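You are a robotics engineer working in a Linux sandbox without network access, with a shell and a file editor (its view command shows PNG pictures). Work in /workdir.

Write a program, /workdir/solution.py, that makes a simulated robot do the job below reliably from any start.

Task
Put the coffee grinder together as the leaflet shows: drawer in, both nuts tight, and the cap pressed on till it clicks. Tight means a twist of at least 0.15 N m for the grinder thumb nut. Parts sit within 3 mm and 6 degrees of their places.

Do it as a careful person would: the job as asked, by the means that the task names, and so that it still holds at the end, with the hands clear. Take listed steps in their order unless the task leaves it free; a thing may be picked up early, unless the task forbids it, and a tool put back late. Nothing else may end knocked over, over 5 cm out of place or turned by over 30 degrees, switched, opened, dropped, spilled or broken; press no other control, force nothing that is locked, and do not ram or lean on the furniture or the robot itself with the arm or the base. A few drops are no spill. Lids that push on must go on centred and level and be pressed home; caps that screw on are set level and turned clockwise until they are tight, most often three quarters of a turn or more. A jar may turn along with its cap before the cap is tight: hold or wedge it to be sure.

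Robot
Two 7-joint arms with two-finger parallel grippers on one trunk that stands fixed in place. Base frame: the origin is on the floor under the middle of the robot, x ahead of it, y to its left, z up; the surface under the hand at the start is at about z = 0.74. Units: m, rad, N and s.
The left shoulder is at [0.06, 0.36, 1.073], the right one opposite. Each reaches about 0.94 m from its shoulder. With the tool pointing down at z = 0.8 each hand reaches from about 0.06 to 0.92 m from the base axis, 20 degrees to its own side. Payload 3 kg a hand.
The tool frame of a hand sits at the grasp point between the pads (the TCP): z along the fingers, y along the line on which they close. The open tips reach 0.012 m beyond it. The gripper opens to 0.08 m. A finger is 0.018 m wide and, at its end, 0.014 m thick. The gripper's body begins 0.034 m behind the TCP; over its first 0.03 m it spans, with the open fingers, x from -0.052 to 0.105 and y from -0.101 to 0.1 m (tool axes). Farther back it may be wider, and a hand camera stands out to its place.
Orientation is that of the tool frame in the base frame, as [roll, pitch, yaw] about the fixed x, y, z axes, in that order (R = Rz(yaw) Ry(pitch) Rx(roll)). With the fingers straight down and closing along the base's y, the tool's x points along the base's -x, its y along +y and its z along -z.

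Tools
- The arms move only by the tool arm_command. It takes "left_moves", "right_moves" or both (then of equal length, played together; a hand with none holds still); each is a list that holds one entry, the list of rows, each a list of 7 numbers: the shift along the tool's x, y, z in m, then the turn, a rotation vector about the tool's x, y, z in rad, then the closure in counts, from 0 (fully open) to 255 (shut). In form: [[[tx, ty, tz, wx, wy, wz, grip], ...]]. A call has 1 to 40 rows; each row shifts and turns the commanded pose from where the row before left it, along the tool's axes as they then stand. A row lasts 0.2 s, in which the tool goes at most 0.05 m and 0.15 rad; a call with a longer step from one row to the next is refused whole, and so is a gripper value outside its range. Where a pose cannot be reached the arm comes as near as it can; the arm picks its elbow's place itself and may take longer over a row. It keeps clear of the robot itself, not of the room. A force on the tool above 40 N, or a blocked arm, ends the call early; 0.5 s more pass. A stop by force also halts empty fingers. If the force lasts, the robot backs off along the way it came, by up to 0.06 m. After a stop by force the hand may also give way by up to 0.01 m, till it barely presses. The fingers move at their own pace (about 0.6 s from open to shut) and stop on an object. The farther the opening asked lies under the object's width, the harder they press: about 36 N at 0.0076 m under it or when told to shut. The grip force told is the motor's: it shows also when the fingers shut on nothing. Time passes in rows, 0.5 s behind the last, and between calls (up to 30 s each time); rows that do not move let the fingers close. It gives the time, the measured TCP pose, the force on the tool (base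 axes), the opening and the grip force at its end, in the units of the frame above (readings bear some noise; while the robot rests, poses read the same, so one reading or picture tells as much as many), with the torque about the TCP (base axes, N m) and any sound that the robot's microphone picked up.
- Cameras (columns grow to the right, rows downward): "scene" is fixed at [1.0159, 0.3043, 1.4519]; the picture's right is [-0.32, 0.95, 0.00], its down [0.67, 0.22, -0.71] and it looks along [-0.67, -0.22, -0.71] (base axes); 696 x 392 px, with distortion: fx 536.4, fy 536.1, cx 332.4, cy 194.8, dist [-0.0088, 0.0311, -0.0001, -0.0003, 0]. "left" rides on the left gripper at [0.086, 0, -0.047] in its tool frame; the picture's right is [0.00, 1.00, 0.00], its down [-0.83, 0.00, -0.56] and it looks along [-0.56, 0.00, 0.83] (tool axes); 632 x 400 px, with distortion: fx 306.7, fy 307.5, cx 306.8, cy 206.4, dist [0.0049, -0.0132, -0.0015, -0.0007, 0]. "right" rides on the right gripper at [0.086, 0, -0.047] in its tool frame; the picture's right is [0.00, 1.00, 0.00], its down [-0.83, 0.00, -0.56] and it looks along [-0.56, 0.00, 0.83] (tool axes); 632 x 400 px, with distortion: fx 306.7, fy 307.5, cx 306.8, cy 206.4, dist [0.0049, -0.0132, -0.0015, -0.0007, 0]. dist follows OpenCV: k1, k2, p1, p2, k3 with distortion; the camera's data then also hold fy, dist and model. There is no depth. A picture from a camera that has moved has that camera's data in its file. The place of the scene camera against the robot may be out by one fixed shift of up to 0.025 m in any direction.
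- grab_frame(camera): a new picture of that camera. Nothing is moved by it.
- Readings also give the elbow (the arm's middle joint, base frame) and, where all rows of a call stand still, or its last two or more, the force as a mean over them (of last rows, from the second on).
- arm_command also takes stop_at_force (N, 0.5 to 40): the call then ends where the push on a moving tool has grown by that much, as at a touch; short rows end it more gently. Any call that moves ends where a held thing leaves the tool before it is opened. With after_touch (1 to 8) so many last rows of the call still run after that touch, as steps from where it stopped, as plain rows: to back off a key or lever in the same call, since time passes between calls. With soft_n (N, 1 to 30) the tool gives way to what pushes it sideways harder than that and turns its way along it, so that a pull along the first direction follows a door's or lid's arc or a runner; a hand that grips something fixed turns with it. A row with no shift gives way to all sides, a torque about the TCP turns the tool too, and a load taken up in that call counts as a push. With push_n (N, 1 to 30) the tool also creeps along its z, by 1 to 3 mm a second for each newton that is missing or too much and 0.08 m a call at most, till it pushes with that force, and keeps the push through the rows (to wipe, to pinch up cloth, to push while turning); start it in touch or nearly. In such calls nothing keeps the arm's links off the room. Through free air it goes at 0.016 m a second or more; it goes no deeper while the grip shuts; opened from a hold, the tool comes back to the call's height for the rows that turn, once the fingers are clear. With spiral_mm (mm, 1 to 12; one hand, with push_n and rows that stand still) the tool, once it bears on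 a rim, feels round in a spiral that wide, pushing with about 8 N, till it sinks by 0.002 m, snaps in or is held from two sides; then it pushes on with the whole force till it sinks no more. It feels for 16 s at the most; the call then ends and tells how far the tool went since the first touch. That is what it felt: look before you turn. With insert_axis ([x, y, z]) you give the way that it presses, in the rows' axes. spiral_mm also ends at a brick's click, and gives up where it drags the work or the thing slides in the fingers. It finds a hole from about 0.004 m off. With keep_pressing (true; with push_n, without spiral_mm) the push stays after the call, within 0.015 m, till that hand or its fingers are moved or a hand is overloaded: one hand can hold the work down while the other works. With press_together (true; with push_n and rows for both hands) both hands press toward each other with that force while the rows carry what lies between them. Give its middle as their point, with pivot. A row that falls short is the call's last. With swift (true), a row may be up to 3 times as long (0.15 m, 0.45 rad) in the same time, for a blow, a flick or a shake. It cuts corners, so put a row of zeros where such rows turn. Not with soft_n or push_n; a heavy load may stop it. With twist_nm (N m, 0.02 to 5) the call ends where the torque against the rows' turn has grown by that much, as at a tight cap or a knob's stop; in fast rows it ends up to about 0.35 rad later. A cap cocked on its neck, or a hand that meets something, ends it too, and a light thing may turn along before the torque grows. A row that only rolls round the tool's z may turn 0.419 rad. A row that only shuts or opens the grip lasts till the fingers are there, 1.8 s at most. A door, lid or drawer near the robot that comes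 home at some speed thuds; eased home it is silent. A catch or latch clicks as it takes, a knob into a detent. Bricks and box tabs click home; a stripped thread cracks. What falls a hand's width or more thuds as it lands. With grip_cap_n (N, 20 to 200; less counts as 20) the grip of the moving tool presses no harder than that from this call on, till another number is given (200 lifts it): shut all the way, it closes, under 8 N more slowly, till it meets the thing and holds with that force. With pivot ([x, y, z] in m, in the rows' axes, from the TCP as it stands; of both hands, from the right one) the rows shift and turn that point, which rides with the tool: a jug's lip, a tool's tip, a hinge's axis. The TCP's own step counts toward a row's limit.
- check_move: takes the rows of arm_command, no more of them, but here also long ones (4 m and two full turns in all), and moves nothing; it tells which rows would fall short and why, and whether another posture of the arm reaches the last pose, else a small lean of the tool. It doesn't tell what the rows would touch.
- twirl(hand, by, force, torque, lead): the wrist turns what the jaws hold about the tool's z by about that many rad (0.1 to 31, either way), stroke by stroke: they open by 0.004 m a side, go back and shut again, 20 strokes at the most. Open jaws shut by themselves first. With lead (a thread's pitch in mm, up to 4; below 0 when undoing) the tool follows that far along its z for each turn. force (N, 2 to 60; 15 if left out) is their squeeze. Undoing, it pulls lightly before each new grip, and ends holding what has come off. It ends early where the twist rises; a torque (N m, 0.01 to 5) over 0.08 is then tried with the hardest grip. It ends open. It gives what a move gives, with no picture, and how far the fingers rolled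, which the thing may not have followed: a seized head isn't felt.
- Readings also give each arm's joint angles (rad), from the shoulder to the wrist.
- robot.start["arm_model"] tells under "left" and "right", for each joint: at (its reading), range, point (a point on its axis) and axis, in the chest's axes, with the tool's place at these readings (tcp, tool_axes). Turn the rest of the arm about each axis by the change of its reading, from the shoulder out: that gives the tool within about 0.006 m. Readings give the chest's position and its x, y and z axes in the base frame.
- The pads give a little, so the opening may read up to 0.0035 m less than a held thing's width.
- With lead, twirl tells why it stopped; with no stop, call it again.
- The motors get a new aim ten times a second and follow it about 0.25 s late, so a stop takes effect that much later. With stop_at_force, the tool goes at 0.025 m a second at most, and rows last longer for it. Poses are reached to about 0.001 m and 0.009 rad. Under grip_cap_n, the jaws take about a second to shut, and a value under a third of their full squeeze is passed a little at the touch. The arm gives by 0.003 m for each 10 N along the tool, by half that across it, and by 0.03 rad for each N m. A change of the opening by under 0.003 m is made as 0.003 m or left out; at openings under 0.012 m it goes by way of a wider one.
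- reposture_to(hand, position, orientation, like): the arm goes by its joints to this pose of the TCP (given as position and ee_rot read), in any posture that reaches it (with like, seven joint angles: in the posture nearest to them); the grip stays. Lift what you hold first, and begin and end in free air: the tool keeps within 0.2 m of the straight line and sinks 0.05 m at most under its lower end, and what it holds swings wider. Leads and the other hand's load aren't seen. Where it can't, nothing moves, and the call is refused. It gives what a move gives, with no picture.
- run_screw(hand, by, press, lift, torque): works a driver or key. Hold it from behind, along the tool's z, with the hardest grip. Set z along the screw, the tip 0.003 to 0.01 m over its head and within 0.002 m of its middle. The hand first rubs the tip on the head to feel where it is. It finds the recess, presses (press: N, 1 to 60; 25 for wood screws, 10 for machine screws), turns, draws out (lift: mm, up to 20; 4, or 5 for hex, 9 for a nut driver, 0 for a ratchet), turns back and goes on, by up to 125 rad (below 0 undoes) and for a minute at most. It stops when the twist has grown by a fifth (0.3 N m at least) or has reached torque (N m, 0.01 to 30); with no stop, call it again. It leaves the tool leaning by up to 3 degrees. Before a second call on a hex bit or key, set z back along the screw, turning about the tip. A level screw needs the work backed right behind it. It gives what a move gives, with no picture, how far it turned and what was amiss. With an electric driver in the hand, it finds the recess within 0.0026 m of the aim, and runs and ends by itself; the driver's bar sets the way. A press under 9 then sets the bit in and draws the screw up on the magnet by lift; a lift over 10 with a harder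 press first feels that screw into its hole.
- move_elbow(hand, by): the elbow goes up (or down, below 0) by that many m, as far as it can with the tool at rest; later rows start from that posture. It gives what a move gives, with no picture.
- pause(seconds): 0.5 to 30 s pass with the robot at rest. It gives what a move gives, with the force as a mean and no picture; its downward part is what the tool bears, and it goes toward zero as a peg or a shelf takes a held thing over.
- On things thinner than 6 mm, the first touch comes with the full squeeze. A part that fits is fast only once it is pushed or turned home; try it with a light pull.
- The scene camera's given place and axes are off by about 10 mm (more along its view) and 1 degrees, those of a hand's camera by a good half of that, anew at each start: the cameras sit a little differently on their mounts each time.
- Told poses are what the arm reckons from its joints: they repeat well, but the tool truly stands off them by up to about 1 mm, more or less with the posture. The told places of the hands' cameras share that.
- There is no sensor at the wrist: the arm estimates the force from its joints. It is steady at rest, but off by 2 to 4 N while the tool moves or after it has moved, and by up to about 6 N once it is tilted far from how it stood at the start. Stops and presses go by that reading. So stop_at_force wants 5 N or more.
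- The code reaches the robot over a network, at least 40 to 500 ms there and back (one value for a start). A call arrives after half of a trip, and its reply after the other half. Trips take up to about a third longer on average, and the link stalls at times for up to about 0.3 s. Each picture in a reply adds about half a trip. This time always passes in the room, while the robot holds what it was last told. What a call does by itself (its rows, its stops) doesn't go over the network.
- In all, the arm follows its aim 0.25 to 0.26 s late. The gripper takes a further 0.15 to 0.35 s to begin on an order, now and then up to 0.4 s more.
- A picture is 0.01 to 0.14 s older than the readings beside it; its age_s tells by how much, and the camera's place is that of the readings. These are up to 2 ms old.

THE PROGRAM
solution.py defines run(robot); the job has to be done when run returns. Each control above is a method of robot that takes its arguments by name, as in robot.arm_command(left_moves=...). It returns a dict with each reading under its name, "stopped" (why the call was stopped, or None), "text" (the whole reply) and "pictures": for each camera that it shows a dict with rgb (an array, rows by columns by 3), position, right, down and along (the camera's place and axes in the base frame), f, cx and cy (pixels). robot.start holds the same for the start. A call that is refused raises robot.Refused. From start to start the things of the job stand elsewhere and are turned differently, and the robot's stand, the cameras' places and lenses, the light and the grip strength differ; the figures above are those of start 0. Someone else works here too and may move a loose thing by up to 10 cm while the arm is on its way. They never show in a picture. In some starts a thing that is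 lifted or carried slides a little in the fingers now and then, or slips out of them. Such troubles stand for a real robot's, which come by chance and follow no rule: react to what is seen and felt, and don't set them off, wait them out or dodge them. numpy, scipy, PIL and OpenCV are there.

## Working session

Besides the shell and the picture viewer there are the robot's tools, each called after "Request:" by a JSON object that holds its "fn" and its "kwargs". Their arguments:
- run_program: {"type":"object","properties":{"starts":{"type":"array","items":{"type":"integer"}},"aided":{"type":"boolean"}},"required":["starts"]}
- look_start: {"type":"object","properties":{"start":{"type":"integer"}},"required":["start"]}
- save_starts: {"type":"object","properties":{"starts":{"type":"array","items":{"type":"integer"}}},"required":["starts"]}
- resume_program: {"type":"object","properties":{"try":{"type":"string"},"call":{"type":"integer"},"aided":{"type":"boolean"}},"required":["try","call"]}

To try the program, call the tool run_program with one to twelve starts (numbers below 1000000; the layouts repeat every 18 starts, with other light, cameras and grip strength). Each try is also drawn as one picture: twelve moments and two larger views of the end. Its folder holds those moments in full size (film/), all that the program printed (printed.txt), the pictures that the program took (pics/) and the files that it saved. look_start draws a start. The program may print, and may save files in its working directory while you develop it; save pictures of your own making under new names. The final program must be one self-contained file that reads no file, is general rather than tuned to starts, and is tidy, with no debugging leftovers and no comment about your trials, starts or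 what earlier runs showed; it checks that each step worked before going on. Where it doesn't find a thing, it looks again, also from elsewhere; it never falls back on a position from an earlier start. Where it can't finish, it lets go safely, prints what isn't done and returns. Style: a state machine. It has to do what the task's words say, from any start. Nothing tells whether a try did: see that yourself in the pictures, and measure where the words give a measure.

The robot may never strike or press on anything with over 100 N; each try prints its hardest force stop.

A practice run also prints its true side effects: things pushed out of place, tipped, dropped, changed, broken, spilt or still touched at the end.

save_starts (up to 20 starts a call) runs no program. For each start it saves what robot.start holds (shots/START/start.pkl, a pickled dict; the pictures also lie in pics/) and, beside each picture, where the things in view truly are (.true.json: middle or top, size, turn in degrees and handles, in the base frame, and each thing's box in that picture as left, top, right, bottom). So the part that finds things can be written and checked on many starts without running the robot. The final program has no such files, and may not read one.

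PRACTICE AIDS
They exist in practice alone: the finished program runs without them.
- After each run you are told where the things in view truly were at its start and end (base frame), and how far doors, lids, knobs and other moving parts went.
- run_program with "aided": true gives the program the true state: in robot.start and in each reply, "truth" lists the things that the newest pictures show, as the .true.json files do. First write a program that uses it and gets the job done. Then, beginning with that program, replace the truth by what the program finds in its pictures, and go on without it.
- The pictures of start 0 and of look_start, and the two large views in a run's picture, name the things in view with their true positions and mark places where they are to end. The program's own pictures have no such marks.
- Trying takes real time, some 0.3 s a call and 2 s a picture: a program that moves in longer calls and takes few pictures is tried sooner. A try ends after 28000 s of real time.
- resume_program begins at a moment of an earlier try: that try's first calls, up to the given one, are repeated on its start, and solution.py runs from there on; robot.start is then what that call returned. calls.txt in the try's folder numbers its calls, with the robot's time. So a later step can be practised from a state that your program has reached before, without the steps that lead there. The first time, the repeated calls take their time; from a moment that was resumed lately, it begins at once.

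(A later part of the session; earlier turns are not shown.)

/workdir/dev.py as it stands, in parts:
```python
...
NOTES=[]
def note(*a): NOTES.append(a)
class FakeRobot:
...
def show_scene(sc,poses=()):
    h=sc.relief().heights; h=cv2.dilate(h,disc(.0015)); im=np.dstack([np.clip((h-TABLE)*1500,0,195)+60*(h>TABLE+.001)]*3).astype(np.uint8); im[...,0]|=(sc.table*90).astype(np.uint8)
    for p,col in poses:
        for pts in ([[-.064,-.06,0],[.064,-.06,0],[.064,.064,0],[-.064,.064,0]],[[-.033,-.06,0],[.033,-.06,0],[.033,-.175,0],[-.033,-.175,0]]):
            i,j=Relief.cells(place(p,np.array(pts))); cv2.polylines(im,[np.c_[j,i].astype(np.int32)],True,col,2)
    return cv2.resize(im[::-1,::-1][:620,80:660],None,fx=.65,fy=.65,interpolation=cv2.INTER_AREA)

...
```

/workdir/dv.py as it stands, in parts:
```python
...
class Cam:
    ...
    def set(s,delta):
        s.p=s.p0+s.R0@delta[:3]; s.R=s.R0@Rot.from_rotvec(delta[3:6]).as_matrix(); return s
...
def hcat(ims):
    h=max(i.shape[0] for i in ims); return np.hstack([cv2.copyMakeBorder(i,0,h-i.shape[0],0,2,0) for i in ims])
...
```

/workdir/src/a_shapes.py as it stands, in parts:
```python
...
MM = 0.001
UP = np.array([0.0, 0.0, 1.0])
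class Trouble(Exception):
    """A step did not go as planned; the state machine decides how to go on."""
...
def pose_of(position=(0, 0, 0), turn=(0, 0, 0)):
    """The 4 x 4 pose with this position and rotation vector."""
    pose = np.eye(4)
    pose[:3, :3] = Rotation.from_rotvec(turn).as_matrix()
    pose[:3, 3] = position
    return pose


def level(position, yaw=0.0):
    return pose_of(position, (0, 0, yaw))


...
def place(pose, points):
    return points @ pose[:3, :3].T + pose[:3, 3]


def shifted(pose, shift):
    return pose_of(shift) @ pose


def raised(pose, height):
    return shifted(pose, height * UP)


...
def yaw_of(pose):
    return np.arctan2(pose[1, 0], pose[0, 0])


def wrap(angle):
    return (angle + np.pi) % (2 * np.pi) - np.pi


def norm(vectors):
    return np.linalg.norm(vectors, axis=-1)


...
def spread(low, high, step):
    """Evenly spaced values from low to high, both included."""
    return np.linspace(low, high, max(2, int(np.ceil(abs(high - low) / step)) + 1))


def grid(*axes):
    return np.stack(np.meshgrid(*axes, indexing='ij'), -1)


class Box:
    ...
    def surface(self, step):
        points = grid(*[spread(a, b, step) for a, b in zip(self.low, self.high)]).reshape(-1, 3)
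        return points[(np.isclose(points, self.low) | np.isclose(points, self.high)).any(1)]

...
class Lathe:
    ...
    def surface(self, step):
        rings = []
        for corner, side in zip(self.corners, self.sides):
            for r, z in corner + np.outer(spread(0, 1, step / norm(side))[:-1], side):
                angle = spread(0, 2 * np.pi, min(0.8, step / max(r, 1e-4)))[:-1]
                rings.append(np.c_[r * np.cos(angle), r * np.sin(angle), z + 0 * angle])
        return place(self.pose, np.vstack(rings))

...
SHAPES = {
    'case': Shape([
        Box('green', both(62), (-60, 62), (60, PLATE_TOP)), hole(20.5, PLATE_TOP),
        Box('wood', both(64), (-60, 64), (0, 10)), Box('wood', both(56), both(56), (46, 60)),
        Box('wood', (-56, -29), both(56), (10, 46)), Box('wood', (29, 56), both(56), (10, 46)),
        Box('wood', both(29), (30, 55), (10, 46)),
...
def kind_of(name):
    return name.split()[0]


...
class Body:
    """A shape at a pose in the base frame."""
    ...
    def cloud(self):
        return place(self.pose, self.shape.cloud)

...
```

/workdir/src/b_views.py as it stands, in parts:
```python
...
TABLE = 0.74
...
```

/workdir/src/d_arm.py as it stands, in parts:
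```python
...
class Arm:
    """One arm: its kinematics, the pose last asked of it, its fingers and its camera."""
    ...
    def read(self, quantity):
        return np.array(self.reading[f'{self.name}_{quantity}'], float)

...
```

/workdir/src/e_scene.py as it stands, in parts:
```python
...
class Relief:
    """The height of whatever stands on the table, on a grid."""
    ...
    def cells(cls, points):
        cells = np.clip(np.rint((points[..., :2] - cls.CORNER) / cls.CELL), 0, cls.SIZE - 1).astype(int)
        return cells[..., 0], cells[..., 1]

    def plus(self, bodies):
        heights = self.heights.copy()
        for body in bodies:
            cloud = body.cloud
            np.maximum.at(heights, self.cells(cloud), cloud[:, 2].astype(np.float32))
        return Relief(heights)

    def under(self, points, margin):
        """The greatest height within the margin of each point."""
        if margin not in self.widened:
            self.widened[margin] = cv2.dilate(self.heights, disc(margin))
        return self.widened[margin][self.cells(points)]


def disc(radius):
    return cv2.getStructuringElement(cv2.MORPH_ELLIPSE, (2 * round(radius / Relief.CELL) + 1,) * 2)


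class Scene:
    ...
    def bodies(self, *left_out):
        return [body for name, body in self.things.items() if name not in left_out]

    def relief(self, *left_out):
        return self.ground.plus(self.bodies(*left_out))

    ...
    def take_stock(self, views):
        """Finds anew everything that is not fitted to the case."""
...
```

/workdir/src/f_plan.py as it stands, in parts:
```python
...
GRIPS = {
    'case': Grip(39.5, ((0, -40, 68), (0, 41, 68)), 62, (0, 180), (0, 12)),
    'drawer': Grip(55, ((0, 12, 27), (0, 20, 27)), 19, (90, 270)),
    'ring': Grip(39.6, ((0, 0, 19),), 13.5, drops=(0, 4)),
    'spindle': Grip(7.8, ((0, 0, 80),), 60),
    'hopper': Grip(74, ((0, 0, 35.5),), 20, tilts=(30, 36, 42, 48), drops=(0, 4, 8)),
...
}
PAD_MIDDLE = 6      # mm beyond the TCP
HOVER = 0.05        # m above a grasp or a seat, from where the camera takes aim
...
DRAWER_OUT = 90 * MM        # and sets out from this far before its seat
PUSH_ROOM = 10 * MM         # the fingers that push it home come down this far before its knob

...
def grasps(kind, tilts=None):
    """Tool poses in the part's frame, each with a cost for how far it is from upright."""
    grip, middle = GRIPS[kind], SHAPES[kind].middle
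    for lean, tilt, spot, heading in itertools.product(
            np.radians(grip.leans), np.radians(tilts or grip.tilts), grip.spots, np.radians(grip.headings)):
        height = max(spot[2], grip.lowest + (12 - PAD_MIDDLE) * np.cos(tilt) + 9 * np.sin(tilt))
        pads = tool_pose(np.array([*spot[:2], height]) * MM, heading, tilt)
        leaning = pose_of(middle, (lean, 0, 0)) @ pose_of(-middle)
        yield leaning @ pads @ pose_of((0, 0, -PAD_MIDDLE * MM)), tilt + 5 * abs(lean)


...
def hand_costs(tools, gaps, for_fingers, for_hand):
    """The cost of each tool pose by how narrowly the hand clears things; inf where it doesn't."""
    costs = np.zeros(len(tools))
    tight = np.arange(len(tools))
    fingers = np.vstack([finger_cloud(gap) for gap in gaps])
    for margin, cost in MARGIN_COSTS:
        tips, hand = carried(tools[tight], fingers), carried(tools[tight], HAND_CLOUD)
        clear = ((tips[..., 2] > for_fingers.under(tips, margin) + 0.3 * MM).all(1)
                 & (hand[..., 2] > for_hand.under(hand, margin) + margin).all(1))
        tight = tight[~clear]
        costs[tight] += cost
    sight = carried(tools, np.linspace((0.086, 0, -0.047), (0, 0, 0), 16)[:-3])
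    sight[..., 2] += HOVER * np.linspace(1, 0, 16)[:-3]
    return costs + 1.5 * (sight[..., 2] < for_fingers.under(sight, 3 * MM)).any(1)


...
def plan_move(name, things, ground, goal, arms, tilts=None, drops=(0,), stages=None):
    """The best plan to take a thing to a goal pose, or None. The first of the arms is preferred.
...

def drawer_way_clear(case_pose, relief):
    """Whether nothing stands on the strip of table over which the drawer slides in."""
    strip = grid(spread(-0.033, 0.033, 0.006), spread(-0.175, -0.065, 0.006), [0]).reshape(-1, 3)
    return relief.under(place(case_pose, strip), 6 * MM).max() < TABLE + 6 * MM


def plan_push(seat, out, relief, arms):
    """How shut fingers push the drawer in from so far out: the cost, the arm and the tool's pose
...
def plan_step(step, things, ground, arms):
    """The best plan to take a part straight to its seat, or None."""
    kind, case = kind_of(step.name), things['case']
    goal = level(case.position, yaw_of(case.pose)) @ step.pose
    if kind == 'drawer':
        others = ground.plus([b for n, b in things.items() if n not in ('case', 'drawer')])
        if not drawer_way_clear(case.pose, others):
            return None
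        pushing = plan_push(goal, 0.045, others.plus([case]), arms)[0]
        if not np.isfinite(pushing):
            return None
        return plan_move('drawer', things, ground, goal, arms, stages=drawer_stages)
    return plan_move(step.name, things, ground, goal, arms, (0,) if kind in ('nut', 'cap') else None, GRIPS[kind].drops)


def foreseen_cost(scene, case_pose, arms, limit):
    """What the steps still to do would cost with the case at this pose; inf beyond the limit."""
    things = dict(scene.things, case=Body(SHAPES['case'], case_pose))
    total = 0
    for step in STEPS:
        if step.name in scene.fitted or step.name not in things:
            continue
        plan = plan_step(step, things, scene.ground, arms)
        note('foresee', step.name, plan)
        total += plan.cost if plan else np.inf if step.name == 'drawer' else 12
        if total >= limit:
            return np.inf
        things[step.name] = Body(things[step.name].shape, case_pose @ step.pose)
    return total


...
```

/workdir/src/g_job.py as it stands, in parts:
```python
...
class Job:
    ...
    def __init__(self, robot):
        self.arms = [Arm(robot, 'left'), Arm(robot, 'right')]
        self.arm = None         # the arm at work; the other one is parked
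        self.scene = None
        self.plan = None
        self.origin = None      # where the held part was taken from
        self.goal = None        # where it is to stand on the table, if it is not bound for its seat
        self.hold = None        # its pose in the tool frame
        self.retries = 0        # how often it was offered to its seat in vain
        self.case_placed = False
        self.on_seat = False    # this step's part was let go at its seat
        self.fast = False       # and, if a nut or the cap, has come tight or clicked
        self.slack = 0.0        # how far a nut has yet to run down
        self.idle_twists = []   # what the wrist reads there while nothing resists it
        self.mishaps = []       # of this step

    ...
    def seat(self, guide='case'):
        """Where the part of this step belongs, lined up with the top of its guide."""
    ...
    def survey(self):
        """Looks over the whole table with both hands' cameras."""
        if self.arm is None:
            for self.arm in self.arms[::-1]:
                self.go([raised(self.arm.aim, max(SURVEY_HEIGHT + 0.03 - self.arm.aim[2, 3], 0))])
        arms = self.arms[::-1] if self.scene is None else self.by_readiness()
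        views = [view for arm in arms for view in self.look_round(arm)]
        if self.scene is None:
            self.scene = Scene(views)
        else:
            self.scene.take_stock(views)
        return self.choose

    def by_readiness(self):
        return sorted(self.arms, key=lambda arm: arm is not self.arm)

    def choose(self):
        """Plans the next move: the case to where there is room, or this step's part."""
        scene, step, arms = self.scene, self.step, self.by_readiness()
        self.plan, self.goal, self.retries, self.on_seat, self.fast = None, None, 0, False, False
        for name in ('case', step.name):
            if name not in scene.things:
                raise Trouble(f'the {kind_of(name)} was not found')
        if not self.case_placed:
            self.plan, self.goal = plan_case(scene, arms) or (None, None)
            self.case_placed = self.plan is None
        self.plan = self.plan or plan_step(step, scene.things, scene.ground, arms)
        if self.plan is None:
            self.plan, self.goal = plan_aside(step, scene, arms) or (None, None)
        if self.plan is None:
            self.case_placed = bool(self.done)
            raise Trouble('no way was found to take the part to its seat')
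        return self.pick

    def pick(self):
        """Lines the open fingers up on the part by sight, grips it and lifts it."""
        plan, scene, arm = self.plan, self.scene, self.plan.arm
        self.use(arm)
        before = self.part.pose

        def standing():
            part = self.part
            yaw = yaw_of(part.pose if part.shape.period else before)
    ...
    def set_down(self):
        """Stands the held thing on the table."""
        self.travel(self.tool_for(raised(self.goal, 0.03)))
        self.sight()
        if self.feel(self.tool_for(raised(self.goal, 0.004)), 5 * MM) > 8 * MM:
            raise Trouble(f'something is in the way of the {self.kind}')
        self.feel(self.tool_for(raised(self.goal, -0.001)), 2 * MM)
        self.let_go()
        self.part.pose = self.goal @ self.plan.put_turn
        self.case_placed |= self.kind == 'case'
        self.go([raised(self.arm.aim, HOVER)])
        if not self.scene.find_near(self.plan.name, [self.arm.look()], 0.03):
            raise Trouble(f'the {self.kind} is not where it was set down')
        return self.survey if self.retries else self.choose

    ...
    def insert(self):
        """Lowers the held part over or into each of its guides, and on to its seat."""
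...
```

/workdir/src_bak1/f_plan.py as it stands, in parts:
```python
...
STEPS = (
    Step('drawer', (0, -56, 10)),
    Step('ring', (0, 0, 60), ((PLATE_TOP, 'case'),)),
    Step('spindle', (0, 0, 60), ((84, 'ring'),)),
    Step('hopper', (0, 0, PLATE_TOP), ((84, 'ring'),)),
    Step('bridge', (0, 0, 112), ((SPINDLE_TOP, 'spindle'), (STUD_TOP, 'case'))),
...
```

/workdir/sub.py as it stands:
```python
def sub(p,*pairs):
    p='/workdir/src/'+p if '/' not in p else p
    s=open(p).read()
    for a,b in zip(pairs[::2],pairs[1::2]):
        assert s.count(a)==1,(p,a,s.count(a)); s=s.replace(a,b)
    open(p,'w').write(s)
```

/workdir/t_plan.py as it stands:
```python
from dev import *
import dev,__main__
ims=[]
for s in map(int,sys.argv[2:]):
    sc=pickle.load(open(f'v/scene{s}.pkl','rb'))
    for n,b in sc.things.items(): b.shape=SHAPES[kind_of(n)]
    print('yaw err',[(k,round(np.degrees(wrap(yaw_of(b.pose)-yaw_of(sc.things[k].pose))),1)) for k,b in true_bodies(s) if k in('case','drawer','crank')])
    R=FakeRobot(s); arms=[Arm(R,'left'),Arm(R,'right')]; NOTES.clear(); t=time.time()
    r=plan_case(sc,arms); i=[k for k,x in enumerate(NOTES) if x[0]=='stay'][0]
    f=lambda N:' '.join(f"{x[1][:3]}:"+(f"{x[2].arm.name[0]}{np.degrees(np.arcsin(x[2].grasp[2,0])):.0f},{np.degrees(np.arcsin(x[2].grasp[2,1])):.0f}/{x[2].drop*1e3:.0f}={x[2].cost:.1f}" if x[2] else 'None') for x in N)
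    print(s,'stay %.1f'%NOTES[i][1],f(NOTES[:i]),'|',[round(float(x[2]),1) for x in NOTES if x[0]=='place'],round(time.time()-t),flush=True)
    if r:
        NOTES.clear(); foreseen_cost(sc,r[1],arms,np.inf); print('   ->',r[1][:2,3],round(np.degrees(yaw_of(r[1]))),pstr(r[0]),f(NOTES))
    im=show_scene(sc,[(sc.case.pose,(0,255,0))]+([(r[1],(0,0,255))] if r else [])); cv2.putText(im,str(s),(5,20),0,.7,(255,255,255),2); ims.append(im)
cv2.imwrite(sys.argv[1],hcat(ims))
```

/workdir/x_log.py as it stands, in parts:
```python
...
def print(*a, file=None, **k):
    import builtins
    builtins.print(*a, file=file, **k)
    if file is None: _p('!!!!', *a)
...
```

```bash
cd /workdir && cp -r src src_bak2 && python3 - <<'P'
from sub import sub
s=open('src/f_plan.py').read()
a=s.index("def foreseen_cost(")
s=s[:a]+'''def room_on_table(scene, bodies):
    """On the relief's grid, the distance to the table's edge, its clutter or one of the bodies."""
    free = (scene.ground.plus(bodies).heights < TABLE + MM) & (cv2.erode(scene.table, disc(6 * MM)) > 0)
    return cv2.distanceTransform(free.astype(np.uint8), cv2.DIST_L2, 5) * Relief.CELL


def plan_aside(step, now, later, scene, arms):
    """Where to stand a part, from among things as they are now, so that it can go to its seat
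    among things as they will be later. Returns the cost of both moves and that goal, or None."""
    body, tilts = now[step.name], GRIPS[kind_of(step.name)].tilts + SPARE_TILTS
    lane = Body(SHAPES['drawer'], later['case'].pose @ STEPS[0].pose @ pose_of((0, -DRAWER_OUT, 0)))
    others = [thing for things in (now, later) for name, thing in things.items() if name != step.name]
    room = room_on_table(scene, others + [lane] * (not scene.fitted))[::8, ::8] - body.shape.radius
    spots, room = Relief.points()[::8, ::8][room > 0.01], room[room > 0.01]
    far = np.sort([norm(spots[:, :2] - arm.shoulder[:2]) for arm in arms], 0)
    costs = 30 * np.maximum(0.06 - room, 0) + far[1] + 10 * np.maximum(far[0] - 0.68, 0)
    centre = pose_of(-body.shape.middle * [1, 1, 0])
    found, tried = [], 0
    while len(spots) and tried < (3 if found else 8):
        spot = spots[costs.argmin()]
        for yaw in yaw_of(body.pose) + spread(0, body.shape.period, np.pi / 2)[:-1]:
            goal = level(spot, yaw) @ centre
            then = plan_step(step, {**later, step.name: Body(body.shape, goal)}, scene.ground, arms)
            first = then and plan_move(step.name, now, scene.ground, goal, arms, tilts)
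            if first:
                found.append((MOVE_COST + first.cost + then.cost, goal))
        tried += 1
        others = norm(spots - spot) > 0.06
        spots, costs = spots[others], costs[others]
    return min(found, key=lambda item: item[0], default=None)


def case_gaps(points, lane):
    """How far points, given in the case's frame, lie from the case or from the drawer's lane."""
    x, y = abs(points[..., 0]), points[..., 1]
    gaps = np.maximum(x - 0.064, abs(y) - 0.064)
    return np.minimum(gaps, np.maximum(x - 0.033, abs(y + 0.118) - 0.057)) if lane else gaps


def case_places(scene, arms):
    """Poses for the case, the most promising first, each with the parts that are in its way."""
    case, others = scene.case, {name: b for name, b in scene.things.items() if name != 'case'}
    room = room_on_table(scene, [])
    spots = Relief.points()[::8, ::8][room[::8, ::8] > 0.07]
    spots = np.vstack([case.position * [1, 1, 0] + TABLE * UP, spots])
    far = np.sort([norm(spots[:, :2] - arm.shoulder[:2]) for arm in arms], 0)
    reachable = (far[0] > 0.33) & (far[0] < 0.72)
    spots, far = spots[reachable], far[1, reachable]
    outline = SHAPES['case'].solids[2].surface(8 * MM)
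    places = []
    for turn in np.radians(np.arange(-180, 180, 15)):
        turned = level((0, 0, 0), yaw_of(case.pose) + turn)
        costs = 2 * norm(spots - case.position) + 8 * np.maximum(far - 0.70, 0) + 0.1 * abs(turn)
        costs[room[Relief.cells(spots[:, None] + place(turned, outline))].min(1) < 7 * MM] = np.inf
        costs[scene.ground.under(spots[:, None] + place(turned, LANE), 6 * MM).max(1) > TABLE + 6 * MM] = np.inf
        crowds = {}
        for name, body in others.items():
            points = (body.cloud[::1 + len(body.cloud) // 60] - spots[:, None]) @ turned[:3, :3]
            gaps = case_gaps(points, lane=name != 'drawer').min(1)
            crowds[name] = gaps < 9 * MM
            costs += 10 * np.clip(0.045 - case_gaps(points, lane=False).min(1), 0, 0.036)
            costs[crowds[name]] += np.inf if name in ('block', 'spindle', 'rest', 'bridge') else 1.2
        places += [(costs[i], shifted(turned, spots[i]), [name for name in crowds if crowds[name][i]])
                   for i in np.flatnonzero(np.isfinite(costs))]
    chosen = []
    for _, pose, crowd in sorted(places, key=lambda item: item[0]):
        if all(norm(pose[:3, 3] - other[:3, 3]) > 0.05 or abs(wrap(yaw_of(pose) - yaw_of(other))) > 0.6
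               for other in chosen):
            chosen.append(pose)
            yield pose, crowd


def rehearse(scene, case_pose, crowd, arms, limit):
    """The cost of the whole job with the case at this pose (inf from the limit on), and the moves
    on the table that come first, each a name and a goal."""
    now, total, moves = dict(scene.things), 0, []
    later = {name: body for name, body in now.items() if name not in crowd}
    if case_pose is not scene.case.pose:
        later['case'] = Body(SHAPES['case'], case_pose)
        plan = plan_move('case', now, scene.ground, case_pose, arms)
        total, moves = MOVE_COST + plan.cost if plan else np.inf, [('case', case_pose)]
    for step in (step for step in STEPS if step.name in now):
        if total + MOVE_COST * len(set(crowd) - set(later)) >= limit:
            return np.inf, []
        body = now[step.name]
        plan = None if step.name in crowd else plan_step(step, later, scene.ground, arms)
        first = None if plan or not moves else plan_aside(step, now, later, scene, arms)
        if plan:
            total += plan.cost
        elif first:
            total += first[0]
            moves.insert(-1, (step.name, first[1]))
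            now[step.name] = Body(body.shape, first[1])
        elif step.name in crowd:
            total = np.inf
        else:
            hopeless = np.inf if step.name == 'drawer' else 50
            total += (plan_aside(step, later, later, scene, arms) or [hopeless])[0]
        note('foresee', step.name, plan, total)
        later[step.name] = Body(body.shape, case_pose @ step.pose)
    return total, moves


def plan_workplace(scene, arms):
    """The moves that make room for the job: parts out of the way, then the case to a good place."""
    best, moves = np.inf, []
    places = itertools.chain([(scene.case.pose, [])], case_places(scene, arms))
    for count, (pose, crowd) in enumerate(itertools.islice(places, 60)):
        cost, agenda = rehearse(scene, pose, crowd, arms, best)
        note('place', pose, crowd, cost, [name for name, _ in agenda])
        if cost < best:
            best, moves = cost, agenda
        if best < 22 + 0.6 * count:
            break
    return moves
'''
open('src/f_plan.py','w').write(s)
sub('f_plan.py','''def drawer_way_clear(case_pose, relief):
    """Whether nothing stands on the strip of table over which the drawer slides in."""
    strip = grid(spread(-0.033, 0.033, 0.006), spread(-0.175, -0.065, 0.006), [0]).reshape(-1, 3)
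    return relief.under(place(case_pose, strip), 6 * MM).max() < TABLE + 6 * MM


''','','''        if not drawer_way_clear(case.pose, others):
            return None
        pushing = plan_push(goal, 0.045, others.plus([case]), arms)[0]
        if not np.isfinite(pushing):
            return None
''','''        if (others.under(place(case.pose, LANE), 6 * MM).max() > TABLE + 6 * MM
                or np.isinf(plan_push(goal, 0.045, others.plus([case]), arms)[0])):
            return None
''','''PUSH_ROOM = 10''','''LANE = grid(spread(-0.033, 0.033, 0.006), spread(-0.175, -0.065, 0.006), [0]).reshape(-1, 3)
PUSH_ROOM = 10''','''PAD_MIDDLE = 6 ''','''SPARE_TILTS = (-12, -20)    # with these a part is got away from beside something tall
MOVE_COST = 5               # of a move that is no step of the leaflet
PAD_MIDDLE = 6 ''','9 * np.sin(tilt))','9 * abs(np.sin(tilt)))','tilt + 5 * abs(lean)','max(tilt, -5 * tilt) + 5 * abs(lean)',
'return costs + 1.5 * (sight','return costs + 3 * (sight')
s=open('src/g_job.py').read()
a=s.index('        """Plans the next move: the case'); b=s.index("    def pick(self):")
sub('g_job.py',s[a:b],'''        """Plans the next move: one on the table that makes room, or this step's part to its seat."""
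        scene, step, arms = self.scene, self.step, self.by_readiness()
        self.plan, self.goal, self.retries, self.on_seat, self.fast = None, None, 0, False, False
        for name in ('case', step.name):
            if name not in scene.things:
                raise Trouble(f'the {kind_of(name)} was not found')
        if self.agenda is None:
            self.agenda = [] if self.done else plan_workplace(scene, arms)
        if not self.agenda:
            self.plan = plan_step(step, scene.things, scene.ground, arms)
            aside = None if self.plan else plan_aside(step, scene.things, scene.things, scene, arms)
            self.agenda = [(step.name, aside[1])] if aside else []
        if self.agenda:
            name, self.goal = self.agenda.pop(0)
            tilts = GRIPS[kind_of(name)].tilts + SPARE_TILTS
            self.plan = plan_move(name, scene.things, scene.ground, self.goal, arms, tilts)
        if self.plan is None:
            raise Trouble('no way was found to take the part to its seat')
        return self.pick

''','''        self.case_placed = False
''','''        self.agenda = None      # moves on the table that come first; None till they are planned
''','''        self.case_placed |= self.kind == 'case'
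''','','''            self.case_placed = bool(self.done)
''','','''            self.scene.take_stock(views)
''','''            self.scene.take_stock(views)
        self.agenda = None
''')
open('t_plan.py','w').write('''from dev import *
import dev,__main__
ims=[]
for s in sys.argv[2:]:
    sc=pickle.load(open(f'v/scene{s}.pkl','rb'))
    for n,b in sc.things.items(): b.shape=SHAPES[kind_of(n)]
    R=FakeRobot(int(s.split('_')[0])); arms=[Arm(R,'left'),Arm(R,'right')]; NOTES.clear(); t=time.time()
    moves=plan_workplace(sc,arms); P=[(k,x) for k,x in enumerate(NOTES) if x[0]=='place']; i=min(range(len(P)),key=lambda i:P[i][1][3])
    f=lambda N:' '.join(f"{x[1][:3]}:"+(f"{x[2].arm.name[0]}{np.degrees(np.arcsin(x[2].grasp[2,0])):.0f}={x[2].cost:.1f}" if x[2] else 'None') for x in N)
    print(s,'best %.1f at %d/%d'%(P[i][1][3],i,len(P)),[(n,(g[:2,3]*1e3).astype(int).tolist()) for n,g in moves],f(NOTES[(P[i-1][0]+1 if i else 0):P[i][0]]).replace('-0=','='),round(time.time()-t),'s',flush=True)
    for n,g in moves[:-1]: sc.things[n+' x']=Body(SHAPES[kind_of(n)],raised(g,.06))
    im=show_scene(sc,[(sc.case.pose,(0,255,0))]+([(moves[-1][1],(0,0,255))] if moves else [])); cv2.putText(im,str(s),(5,20),0,.7,(255,255,255),2); ims.append(im[:,20:300])
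cv2.imwrite(sys.argv[1],hcat(ims))
''')
P
(OMP_NUM_THREADS=1 timeout 560 python3 t_plan.py v/p1.png 0 1 2 3 4 5 6 7 > v/o1.txt 2>&1 &  OMP_NUM_THREADS=1 timeout 560 python3 t_plan.py v/p2.png 8 9 10 11 12 13 14 15 > v/o2.txt 2>&1; wait); cat v/o1.txt v/o2.txt
```

```text
0 best 21.2 at 1/2 [('case', [510, -52])] dra:l=0.6 rin:l=0.5 spi:l=0.0 hop:l36=5.2 bri:l18=3.3 nut:l=1.0 nut:l=0.9 spa:l30=1.7 cra:l=1.3 cap:l=1.6 6 s
1 best 31.0 at 2/16 [('cap', [481, 151]), ('case', [566, -40])] dra:l=2.2 rin:l=1.2 spi:l=0.3 hop:l36=5.5 bri:l18=6.1 nut:l=0.8 nut:l=0.8 spa:l=1.2 cra:l=1.3 cap:None 109 s
2 best 27.9 at 0/11 [] dra:None rin:r=1.2 spi:l=0.0 hop:l36=5.2 bri:l18=6.5 nut:l=1.0 nut:l=0.5 spa:l42=2.0 cra:l=2.0 cap:l=1.8 91 s
8 best 27.6 at 2/11 [('case', [506, 8])] dra:l=1.9 rin:r=1.2 spi:l=0.0 hop:l36=5.2 bri:l=7.2 nut:l=0.4 nut:l=1.1 spa:l15=2.2 cra:r=2.1 cap:l=1.2 45 s
9 best 29.1 at 7/13 [('nut 1', [398, -40]), ('case', [590, -16])] dra:l=0.7 rin:l=1.0 spi:l15=0.3 hop:l42=6.0 bri:l18=3.9 nut:None nut:r=2.5 spa:l=1.2 cra:l=1.7 cap:l=1.2 132 s
10 best 26.2 at 5/8 [('drawer', [349, -99]), ('case', [518, -4])] dra:None rin:l=0.4 spi:l15=0.5 hop:r36=6.0 bri:l18=2.7 nut:l=0.5 nut:l=0.8 spa:l=1.3 cra:l=1.3 cap:l=1.2 43 s
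11 best 19.4 at 3/4 [('case', [554, -23])] dra:l=0.6 rin:l=0.4 spi:l15=0.3 hop:l36=5.3 bri:l18=2.6 nut:l=0.4 nut:l=0.5 spa:l=1.2 cra:l20=1.6 cap:l=1.2 12 s
12 best 22.1 at 1/2 [('case', [542, -4])] dra:l=2.2 rin:r=1.2 spi:l15=0.3 hop:l36=5.2 bri:l18=2.2 nut:l=0.9 nut:l=0.4 spa:l=1.2 cra:l=1.5 cap:l=1.8 7 s
13 best 14.2 at 0/1 [] dra:l=1.1 rin:l=0.4 spi:l30=0.6 hop:l36=5.2 bri:l18=2.3 nut:l=0.4 nut:l=0.4 spa:l=1.2 cra:l=1.4 cap:l=1.2 5 s
14 best 22.2 at 3/4 [('case', [698, 128])] dra:l=0.7 rin:l=0.6 spi:l=0.0 hop:r36=6.0 bri:l18=2.3 nut:l=1.1 nut:l=0.4 spa:l42=2.3 cra:l36=2.0 cap:l=1.7 20 s
15 best 23.5 at 7/8 [('case', [518, 32])] dra:l15=2.4 rin:r=1.2 spi:l15=0.3 hop:l36=5.2 bri:l=2.6 nut:l=0.8 nut:r=1.2 spa:l=1.4 cra:l20=2.0 cap:l=1.2 128 s
```

```bash
cd /workdir; ls; wc -l src/*; cat src/f_plan.py
```

```text
ba.py
build.py
delta0.npy
dev.py
dv.py
explore_lib.py
fin.py
lay.py
lg
m_case.py
m_parts.py
meas.py
mont.py
pfit.py
pics
runs
shots
solution.py
src
src_bak1
src_bak2
start0
sub.py
t_a.py
t_b.py
t_ba.py
t_br.py
t_col.py
t_det.py
t_dr.py
t_f.py
t_flip.py
t_n.py
t_plan.py
t_scene.py
t_x.py
tab.py
v
x_exp.py
x_log.py
x_track.py
  347 src/a_shapes.py
  161 src/b_views.py
  274 src/c_sight.py
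  172 src/d_arm.py
  210 src/e_scene.py
  312 src/f_plan.py
  609 src/g_job.py
 2085 total


# ---------------------------------------------------------------------------------------------
# Choosing grasps and places
# ---------------------------------------------------------------------------------------------

@dataclass(frozen=True)
class Grip:
    """How a kind of part is held (mm, degrees)."""
    width: float
    spots: tuple            # where the pads' middle may lie, in the part's frame
    lowest: float           # the fingertips stay above this height of the part
    headings: tuple = (0,)  # 0: the fingers close along the part's y; 90: along its x
    tilts: tuple = (0, 15, 30, 42)
    drops: tuple = (0,)     # heights above its seat at which it may be let go
    leans: tuple = (0,)     # sideways leans of the hand, which then holds the part by two edges


GRIPS = {
    'case': Grip(39.5, ((0, -40, 68), (0, 41, 68)), 62, (0, 180), (0, 12)),
    'drawer': Grip(55, ((0, 12, 27), (0, 20, 27)), 19, (90, 270)),
    'ring': Grip(39.6, ((0, 0, 19),), 13.5, drops=(0, 4)),
    'spindle': Grip(7.8, ((0, 0, 80),), 60),
    'hopper': Grip(74, ((0, 0, 35.5),), 20, tilts=(30, 36, 42, 48), drops=(0, 4, 8)),
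    'bridge': Grip(20, ((0, 0, 6), (19, 0, 6), (-19, 0, 6)), 0, tilts=(0, 18), drops=(0, 8, 11),
                   leans=(0, 7, -7, 13, -13, 19, -19)),
    'nut': Grip(23, ((0, 0, 10),), 3),
    'spacer': Grip(18, ((0, 0, 12),), 3),
    'crank': Grip(18.6, ((0, 0, 11.5),), 5.5, tuple(range(0, 360, 30)), (0, 20, 36)),
    'cap': Grip(18, ((0, 0, 8),), 1.5),
}
SPARE_TILTS = (-12, -20)    # with these a part is got away from beside something tall
MOVE_COST = 5               # of a move that is no step of the leaflet
PAD_MIDDLE = 6      # mm beyond the TCP
HOVER = 0.05        # m above a grasp or a seat, from where the camera takes aim
DRAWER_LIFT = 1.5 * MM      # the drawer goes in this far above the floor of its opening
DRAWER_OUT = 90 * MM        # and sets out from this far before its seat
LANE = grid(spread(-0.033, 0.033, 0.006), spread(-0.175, -0.065, 0.006), [0]).reshape(-1, 3)
PUSH_ROOM = 10 * MM         # the fingers that push it home come down this far before its knob


def drawer_stop(grasp):
    """How far before its seat the drawer has to be let go, for the fingers to clear the case."""
    return grasp[1, 3] + 20 * MM


def grasps(kind, tilts=None):
    """Tool poses in the part's frame, each with a cost for how far it is from upright."""
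    grip, middle = GRIPS[kind], SHAPES[kind].middle
    for lean, tilt, spot, heading in itertools.product(
            np.radians(grip.leans), np.radians(tilts or grip.tilts), grip.spots, np.radians(grip.headings)):
        height = max(spot[2], grip.lowest + (12 - PAD_MIDDLE) * np.cos(tilt) + 9 * abs(np.sin(tilt)))
        pads = tool_pose(np.array([*spot[:2], height]) * MM, heading, tilt)
        leaning = pose_of(middle, (lean, 0, 0)) @ pose_of(-middle)
        yield leaning @ pads @ pose_of((0, 0, -PAD_MIDDLE * MM)), max(tilt, -5 * tilt) + 5 * abs(lean)


def likenesses(shape):
    """The turns about its own z that leave a shape as it is."""
    return np.array([level((0, 0, 0), yaw)
                     for yaw in np.arange(0, 2 * np.pi - 0.01, shape.period or np.radians(7.5))])


def opening(kind, room):
    return float(np.clip((GRIPS[kind].width + room) * MM, 0.02, FULL_GAP))


def cloud_of(boxes, step):
    return np.vstack([box.surface(step) for box in boxes])


@functools.cache
def finger_cloud(gap):
    return cloud_of(finger_boxes(gap), 4 * MM)


def carried(tools, points):
    """Points of the tool frame, for each of several tool poses."""
    return points @ tools[:, :3, :3].transpose(0, 2, 1) + tools[:, None, :3, 3]


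HAND_CLOUD = np.vstack([cloud_of(HAND_BOXES[:4], 5 * MM), cloud_of(HAND_BOXES[4:], 12 * MM)])
LINK_CLOUD = 0.07 * unit(grid([-1, 0, 1], [-1, 0, 1], [-1, -0.3]).reshape(-1, 3))
MARGIN_COSTS = ((12 * MM, 0.4), (6 * MM, 0.8), (3 * MM, 1.8), (1.5 * MM, np.inf))


def link_points(pivots):
    """Points round the forearm and the wrist."""
    shares = np.linspace(0.2, 1, 7)[None, :, None]
    centres = pivots[:, 3:4] * (1 - shares) + pivots[:, 4:5] * shares
    return (centres[:, :, None] + LINK_CLOUD).reshape(len(pivots), -1, 3)


def hand_costs(tools, gaps, for_fingers, for_hand):
    """The cost of each tool pose by how narrowly the hand clears things; inf where it doesn't."""
    costs = np.zeros(len(tools))
    tight = np.arange(len(tools))
    fingers = np.vstack([finger_cloud(gap) for gap in gaps])
    for margin, cost in MARGIN_COSTS:
        tips, hand = carried(tools[tight], fingers), carried(tools[tight], HAND_CLOUD)
        clear = ((tips[..., 2] > for_fingers.under(tips, margin) + 0.3 * MM).all(1)
                 & (hand[..., 2] > for_hand.under(hand, margin) + margin).all(1))
        tight = tight[~clear]
        costs[tight] += cost
    sight = carried(tools, np.linspace((0.086, 0, -0.047), (0, 0, 0), 16)[:-3])
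    sight[..., 2] += HOVER * np.linspace(1, 0, 16)[:-3]
    return costs + 3 * (sight[..., 2] < for_fingers.under(sight, 3 * MM)).any(1)


def arm_costs(arm, tools, relief):
    """The cost of each tool pose by how easily the arm reaches it and the way up from it."""
    above = tools.copy()
    above[:, 2, 3] = np.maximum(tools[:, 2, 3] + HOVER, TABLE + 0.22)
    joints, room, pivots = arm.solve(np.concatenate([tools, above]))
    links = link_points(pivots)
    room[(links[..., 2] < relief.under(links, 12 * MM) + 0.01).any(1)] = -1
    room = room.reshape(2, -1).min(0)
    return np.where(room > 0.12, 3 * np.maximum(0.55 - room, 0) + 0.04 * abs(joints[:len(tools), 6] + 0.8), np.inf)


@dataclass
class Plan:
    """How one part is taken from where it is to where it goes."""
    name: str
    arm: Arm
    grasp: np.ndarray       # the tool in the part's frame
    pick_turn: np.ndarray   # which likeness of the part is meant where it stands,
    put_turn: np.ndarray    # and which where it goes
    drop: float
    cost: float


def plan_move(name, things, ground, goal, arms, tilts=None, drops=(0,), stages=None):
    """The best plan to take a thing to a goal pose, or None. The first of the arms is preferred.

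    stages(grasp) gives further poses, relative to the goal, through which the thing is taken.
    """
    kind, body = kind_of(name), things[name]
    others = ground.plus([b for n, b in things.items() if n != name])
    turns = likenesses(body.shape)
    closed = GRIPS[kind].width * MM
    here, there = others.plus([body]), others.plus([Body(body.shape, goal)])
    best = None

    def best_turns(tools, gaps, relief):
        costs = sum(hand_costs(stage, gaps, others, relief) for stage in tools) / len(tools)
        clear = np.isfinite(costs)
        for arm in arms:
            total = costs.copy()
            for stage in tools if clear.any() else ():
                total[clear] += arm_costs(arm, stage[clear], others) / len(tools)
            yield total.min(), turns[total.argmin()]

    for grasp, slant in grasps(kind, tilts):
        if best is not None and slant > best.cost:
            continue
        picks = list(best_turns([body.pose @ turns @ grasp], (opening(kind, 14), closed), here))
        for drop in drops if any(np.isfinite(cost) for cost, _ in picks) else ():
            goals = [goal @ stage for stage in stages(grasp)] if stages else [raised(goal, drop * MM)]
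            puts = best_turns([pose @ turns @ grasp for pose in goals], (opening(kind, 8), closed),
                              others if stages else there)
            for arm, (pick_cost, pick_turn), (put_cost, put_turn) in zip(arms, picks, puts):
                cost = pick_cost + put_cost + slant + 0.08 * drop + 0.8 * (arm is not arms[0])
                if cost < (best.cost if best else np.inf):
                    best = Plan(name, arm, grasp, pick_turn, put_turn, drop * MM, cost)
    return best


def drawer_stages(grasp):
    return [pose_of((0, -out, DRAWER_LIFT)) for out in (DRAWER_OUT, drawer_stop(grasp))]


def plan_push(seat, out, relief, arms):
    """How shut fingers push the drawer in from so far out: the cost, the arm and the tool's pose
    in the drawer's frame."""
    pushes = np.array([tool_pose((0, -0.036, 0.022), *np.radians(angles))
                       for angles in ((90, 0), (270, 0), (270, 15), (270, 30), (90, -15))])
    stages = [seat @ pose_of((0, y, 0)) @ pushes for y in (-out - PUSH_ROOM, 0)]
    costs = np.array([sum(hand_costs(tools, (0,), relief, relief) + arm_costs(arm, tools, relief)
                          for tools in stages) / 2 + 0.8 * (arm is not arms[0]) for arm in arms])
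    which, push = np.unravel_index(costs.argmin(), costs.shape)
    return costs.min(), arms[which], pushes[push]


def plan_step(step, things, ground, arms):
    """The best plan to take a part straight to its seat, or None."""
    kind, case = kind_of(step.name), things['case']
    goal = level(case.position, yaw_of(case.pose)) @ step.pose
    if kind == 'drawer':
        others = ground.plus([b for n, b in things.items() if n not in ('case', 'drawer')])
        if (others.under(place(case.pose, LANE), 6 * MM).max() > TABLE + 6 * MM
                or np.isinf(plan_push(goal, 0.045, others.plus([case]), arms)[0])):
            return None
        return plan_move('drawer', things, ground, goal, arms, stages=drawer_stages)
    return plan_move(step.name, things, ground, goal, arms, (0,) if kind in ('nut', 'cap') else None, GRIPS[kind].drops)


def room_on_table(scene, bodies):
    """On the relief's grid, the distance to the table's edge, its clutter or one of the bodies."""
    free = (scene.ground.plus(bodies).heights < TABLE + MM) & (cv2.erode(scene.table, disc(6 * MM)) > 0)
    return cv2.distanceTransform(free.astype(np.uint8), cv2.DIST_L2, 5) * Relief.CELL


def plan_aside(step, now, later, scene, arms):
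    """Where to stand a part, from among things as they are now, so that it can go to its seat
    among things as they will be later. Returns the cost of both moves and that goal, or None."""
    body, tilts = now[step.name], GRIPS[kind_of(step.name)].tilts + SPARE_TILTS
    lane = Body(SHAPES['drawer'], later['case'].pose @ STEPS[0].pose @ pose_of((0, -DRAWER_OUT, 0)))
    others = [thing for things in (now, later) for name, thing in things.items() if name != step.name]
    room = room_on_table(scene, others + [lane] * (not scene.fitted))[::8, ::8] - body.shape.radius
    spots, room = Relief.points()[::8, ::8][room > 0.01], room[room > 0.01]
    far = np.sort([norm(spots[:, :2] - arm.shoulder[:2]) for arm in arms], 0)
    costs = 30 * np.maximum(0.06 - room, 0) + far[1] + 10 * np.maximum(far[0] - 0.68, 0)
    centre = pose_of(-body.shape.middle * [1, 1, 0])
    found, tried = [], 0
    while len(spots) and tried < (3 if found else 8):
        spot = spots[costs.argmin()]
        for yaw in yaw_of(body.pose) + spread(0, body.shape.period, np.pi / 2)[:-1]:
            goal = level(spot, yaw) @ centre
            then = plan_step(step, {**later, step.name: Body(body.shape, goal)}, scene.ground, arms)
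            first = then and plan_move(step.name, now, scene.ground, goal, arms, tilts)
            if first:
                found.append((MOVE_COST + first.cost + then.cost, goal))
        tried += 1
        others = norm(spots - spot) > 0.06
        spots, costs = spots[others], costs[others]
    return min(found, key=lambda item: item[0], default=None)


def case_gaps(points, lane):
    """How far points, given in the case's frame, lie from the case or from the drawer's lane."""
    x, y = abs(points[..., 0]), points[..., 1]
    gaps = np.maximum(x - 0.064, abs(y) - 0.064)
    return np.minimum(gaps, np.maximum(x - 0.033, abs(y + 0.118) - 0.057)) if lane else gaps


def case_places(scene, arms):
    """Poses for the case, the most promising first, each with the parts that are in its way."""
    case, others = scene.case, {name: b for name, b in scene.things.items() if name != 'case'}
    room = room_on_table(scene, [])
    spots = Relief.points()[::8, ::8][room[::8, ::8] > 0.07]
    spots = np.vstack([case.position * [1, 1, 0] + TABLE * UP, spots])
    far = np.sort([norm(spots[:, :2] - arm.shoulder[:2]) for arm in arms], 0)
    reachable = (far[0] > 0.33) & (far[0] < 0.72)
    spots, far = spots[reachable], far[1, reachable]
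    outline = SHAPES['case'].solids[2].surface(8 * MM)
    places = []
    for turn in np.radians(np.arange(-180, 180, 15)):
        turned = level((0, 0, 0), yaw_of(case.pose) + turn)
        costs = 2 * norm(spots - case.position) + 8 * np.maximum(far - 0.70, 0) + 0.1 * abs(turn)
        costs[room[Relief.cells(spots[:, None] + place(turned, outline))].min(1) < 7 * MM] = np.inf
        costs[scene.ground.under(spots[:, None] + place(turned, LANE), 6 * MM).max(1) > TABLE + 6 * MM] = np.inf
        crowds = {}
        for name, body in others.items():
            points = (body.cloud[::1 + len(body.cloud) // 60] - spots[:, None]) @ turned[:3, :3]
            gaps = case_gaps(points, lane=name != 'drawer').min(1)
            crowds[name] = gaps < 9 * MM
            costs += 10 * np.clip(0.045 - case_gaps(points, lane=False).min(1), 0, 0.036)
            costs[crowds[name]] += np.inf if name in ('block', 'spindle', 'rest', 'bridge') else 1.2
        places += [(costs[i], shifted(turned, spots[i]), [name for name in crowds if crowds[name][i]])
                   for i in np.flatnonzero(np.isfinite(costs))]
    chosen = []
    for _, pose, crowd in sorted(places, key=lambda item: item[0]):
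        if all(norm(pose[:3, 3] - other[:3, 3]) > 0.05 or abs(wrap(yaw_of(pose) - yaw_of(other))) > 0.6
               for other in chosen):
            chosen.append(pose)
            yield pose, crowd


def rehearse(scene, case_pose, crowd, arms, limit):
    """The cost of the whole job with the case at this pose (inf from the limit on), and the moves
    on the table that come first, each a name and a goal."""
    now, total, moves = dict(scene.things), 0, []
    later = {name: body for name, body in now.items() if name not in crowd}
    if case_pose is not scene.case.pose:
        later['case'] = Body(SHAPES['case'], case_pose)
        plan = plan_move('case', now, scene.ground, case_pose, arms)
        total, moves = MOVE_COST + plan.cost if plan else np.inf, [('case', case_pose)]
    for step in (step for step in STEPS if step.name in now):
        if total + MOVE_COST * len(set(crowd) - set(later)) >= limit:
            return np.inf, []
        body = now[step.name]
        plan = None if step.name in crowd else plan_step(step, later, scene.ground, arms)
        first = None if plan or not moves else plan_aside(step, now, later, scene, arms)
        if plan:
            total += plan.cost
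        elif first:
            total += first[0]
            moves.insert(-1, (step.name, first[1]))
            now[step.name] = Body(body.shape, first[1])
        elif step.name in crowd:
            total = np.inf
        else:
            hopeless = np.inf if step.name == 'drawer' else 50
            total += (plan_aside(step, later, later, scene, arms) or [hopeless])[0]
        note('foresee', step.name, plan, total)
        later[step.name] = Body(body.shape, case_pose @ step.pose)
    return total, moves


def plan_workplace(scene, arms):
    """The moves that make room for the job: parts out of the way, then the case to a good place."""
    best, moves = np.inf, []
    places = itertools.chain([(scene.case.pose, [])], case_places(scene, arms))
    for count, (pose, crowd) in enumerate(itertools.islice(places, 60)):
        cost, agenda = rehearse(scene, pose, crowd, arms, best)
        note('place', pose, crowd, cost, [name for name, _ in agenda])
        if cost < best:
            best, moves = cost, agenda
        if best < 22 + 0.6 * count:
            break
    return moves
```

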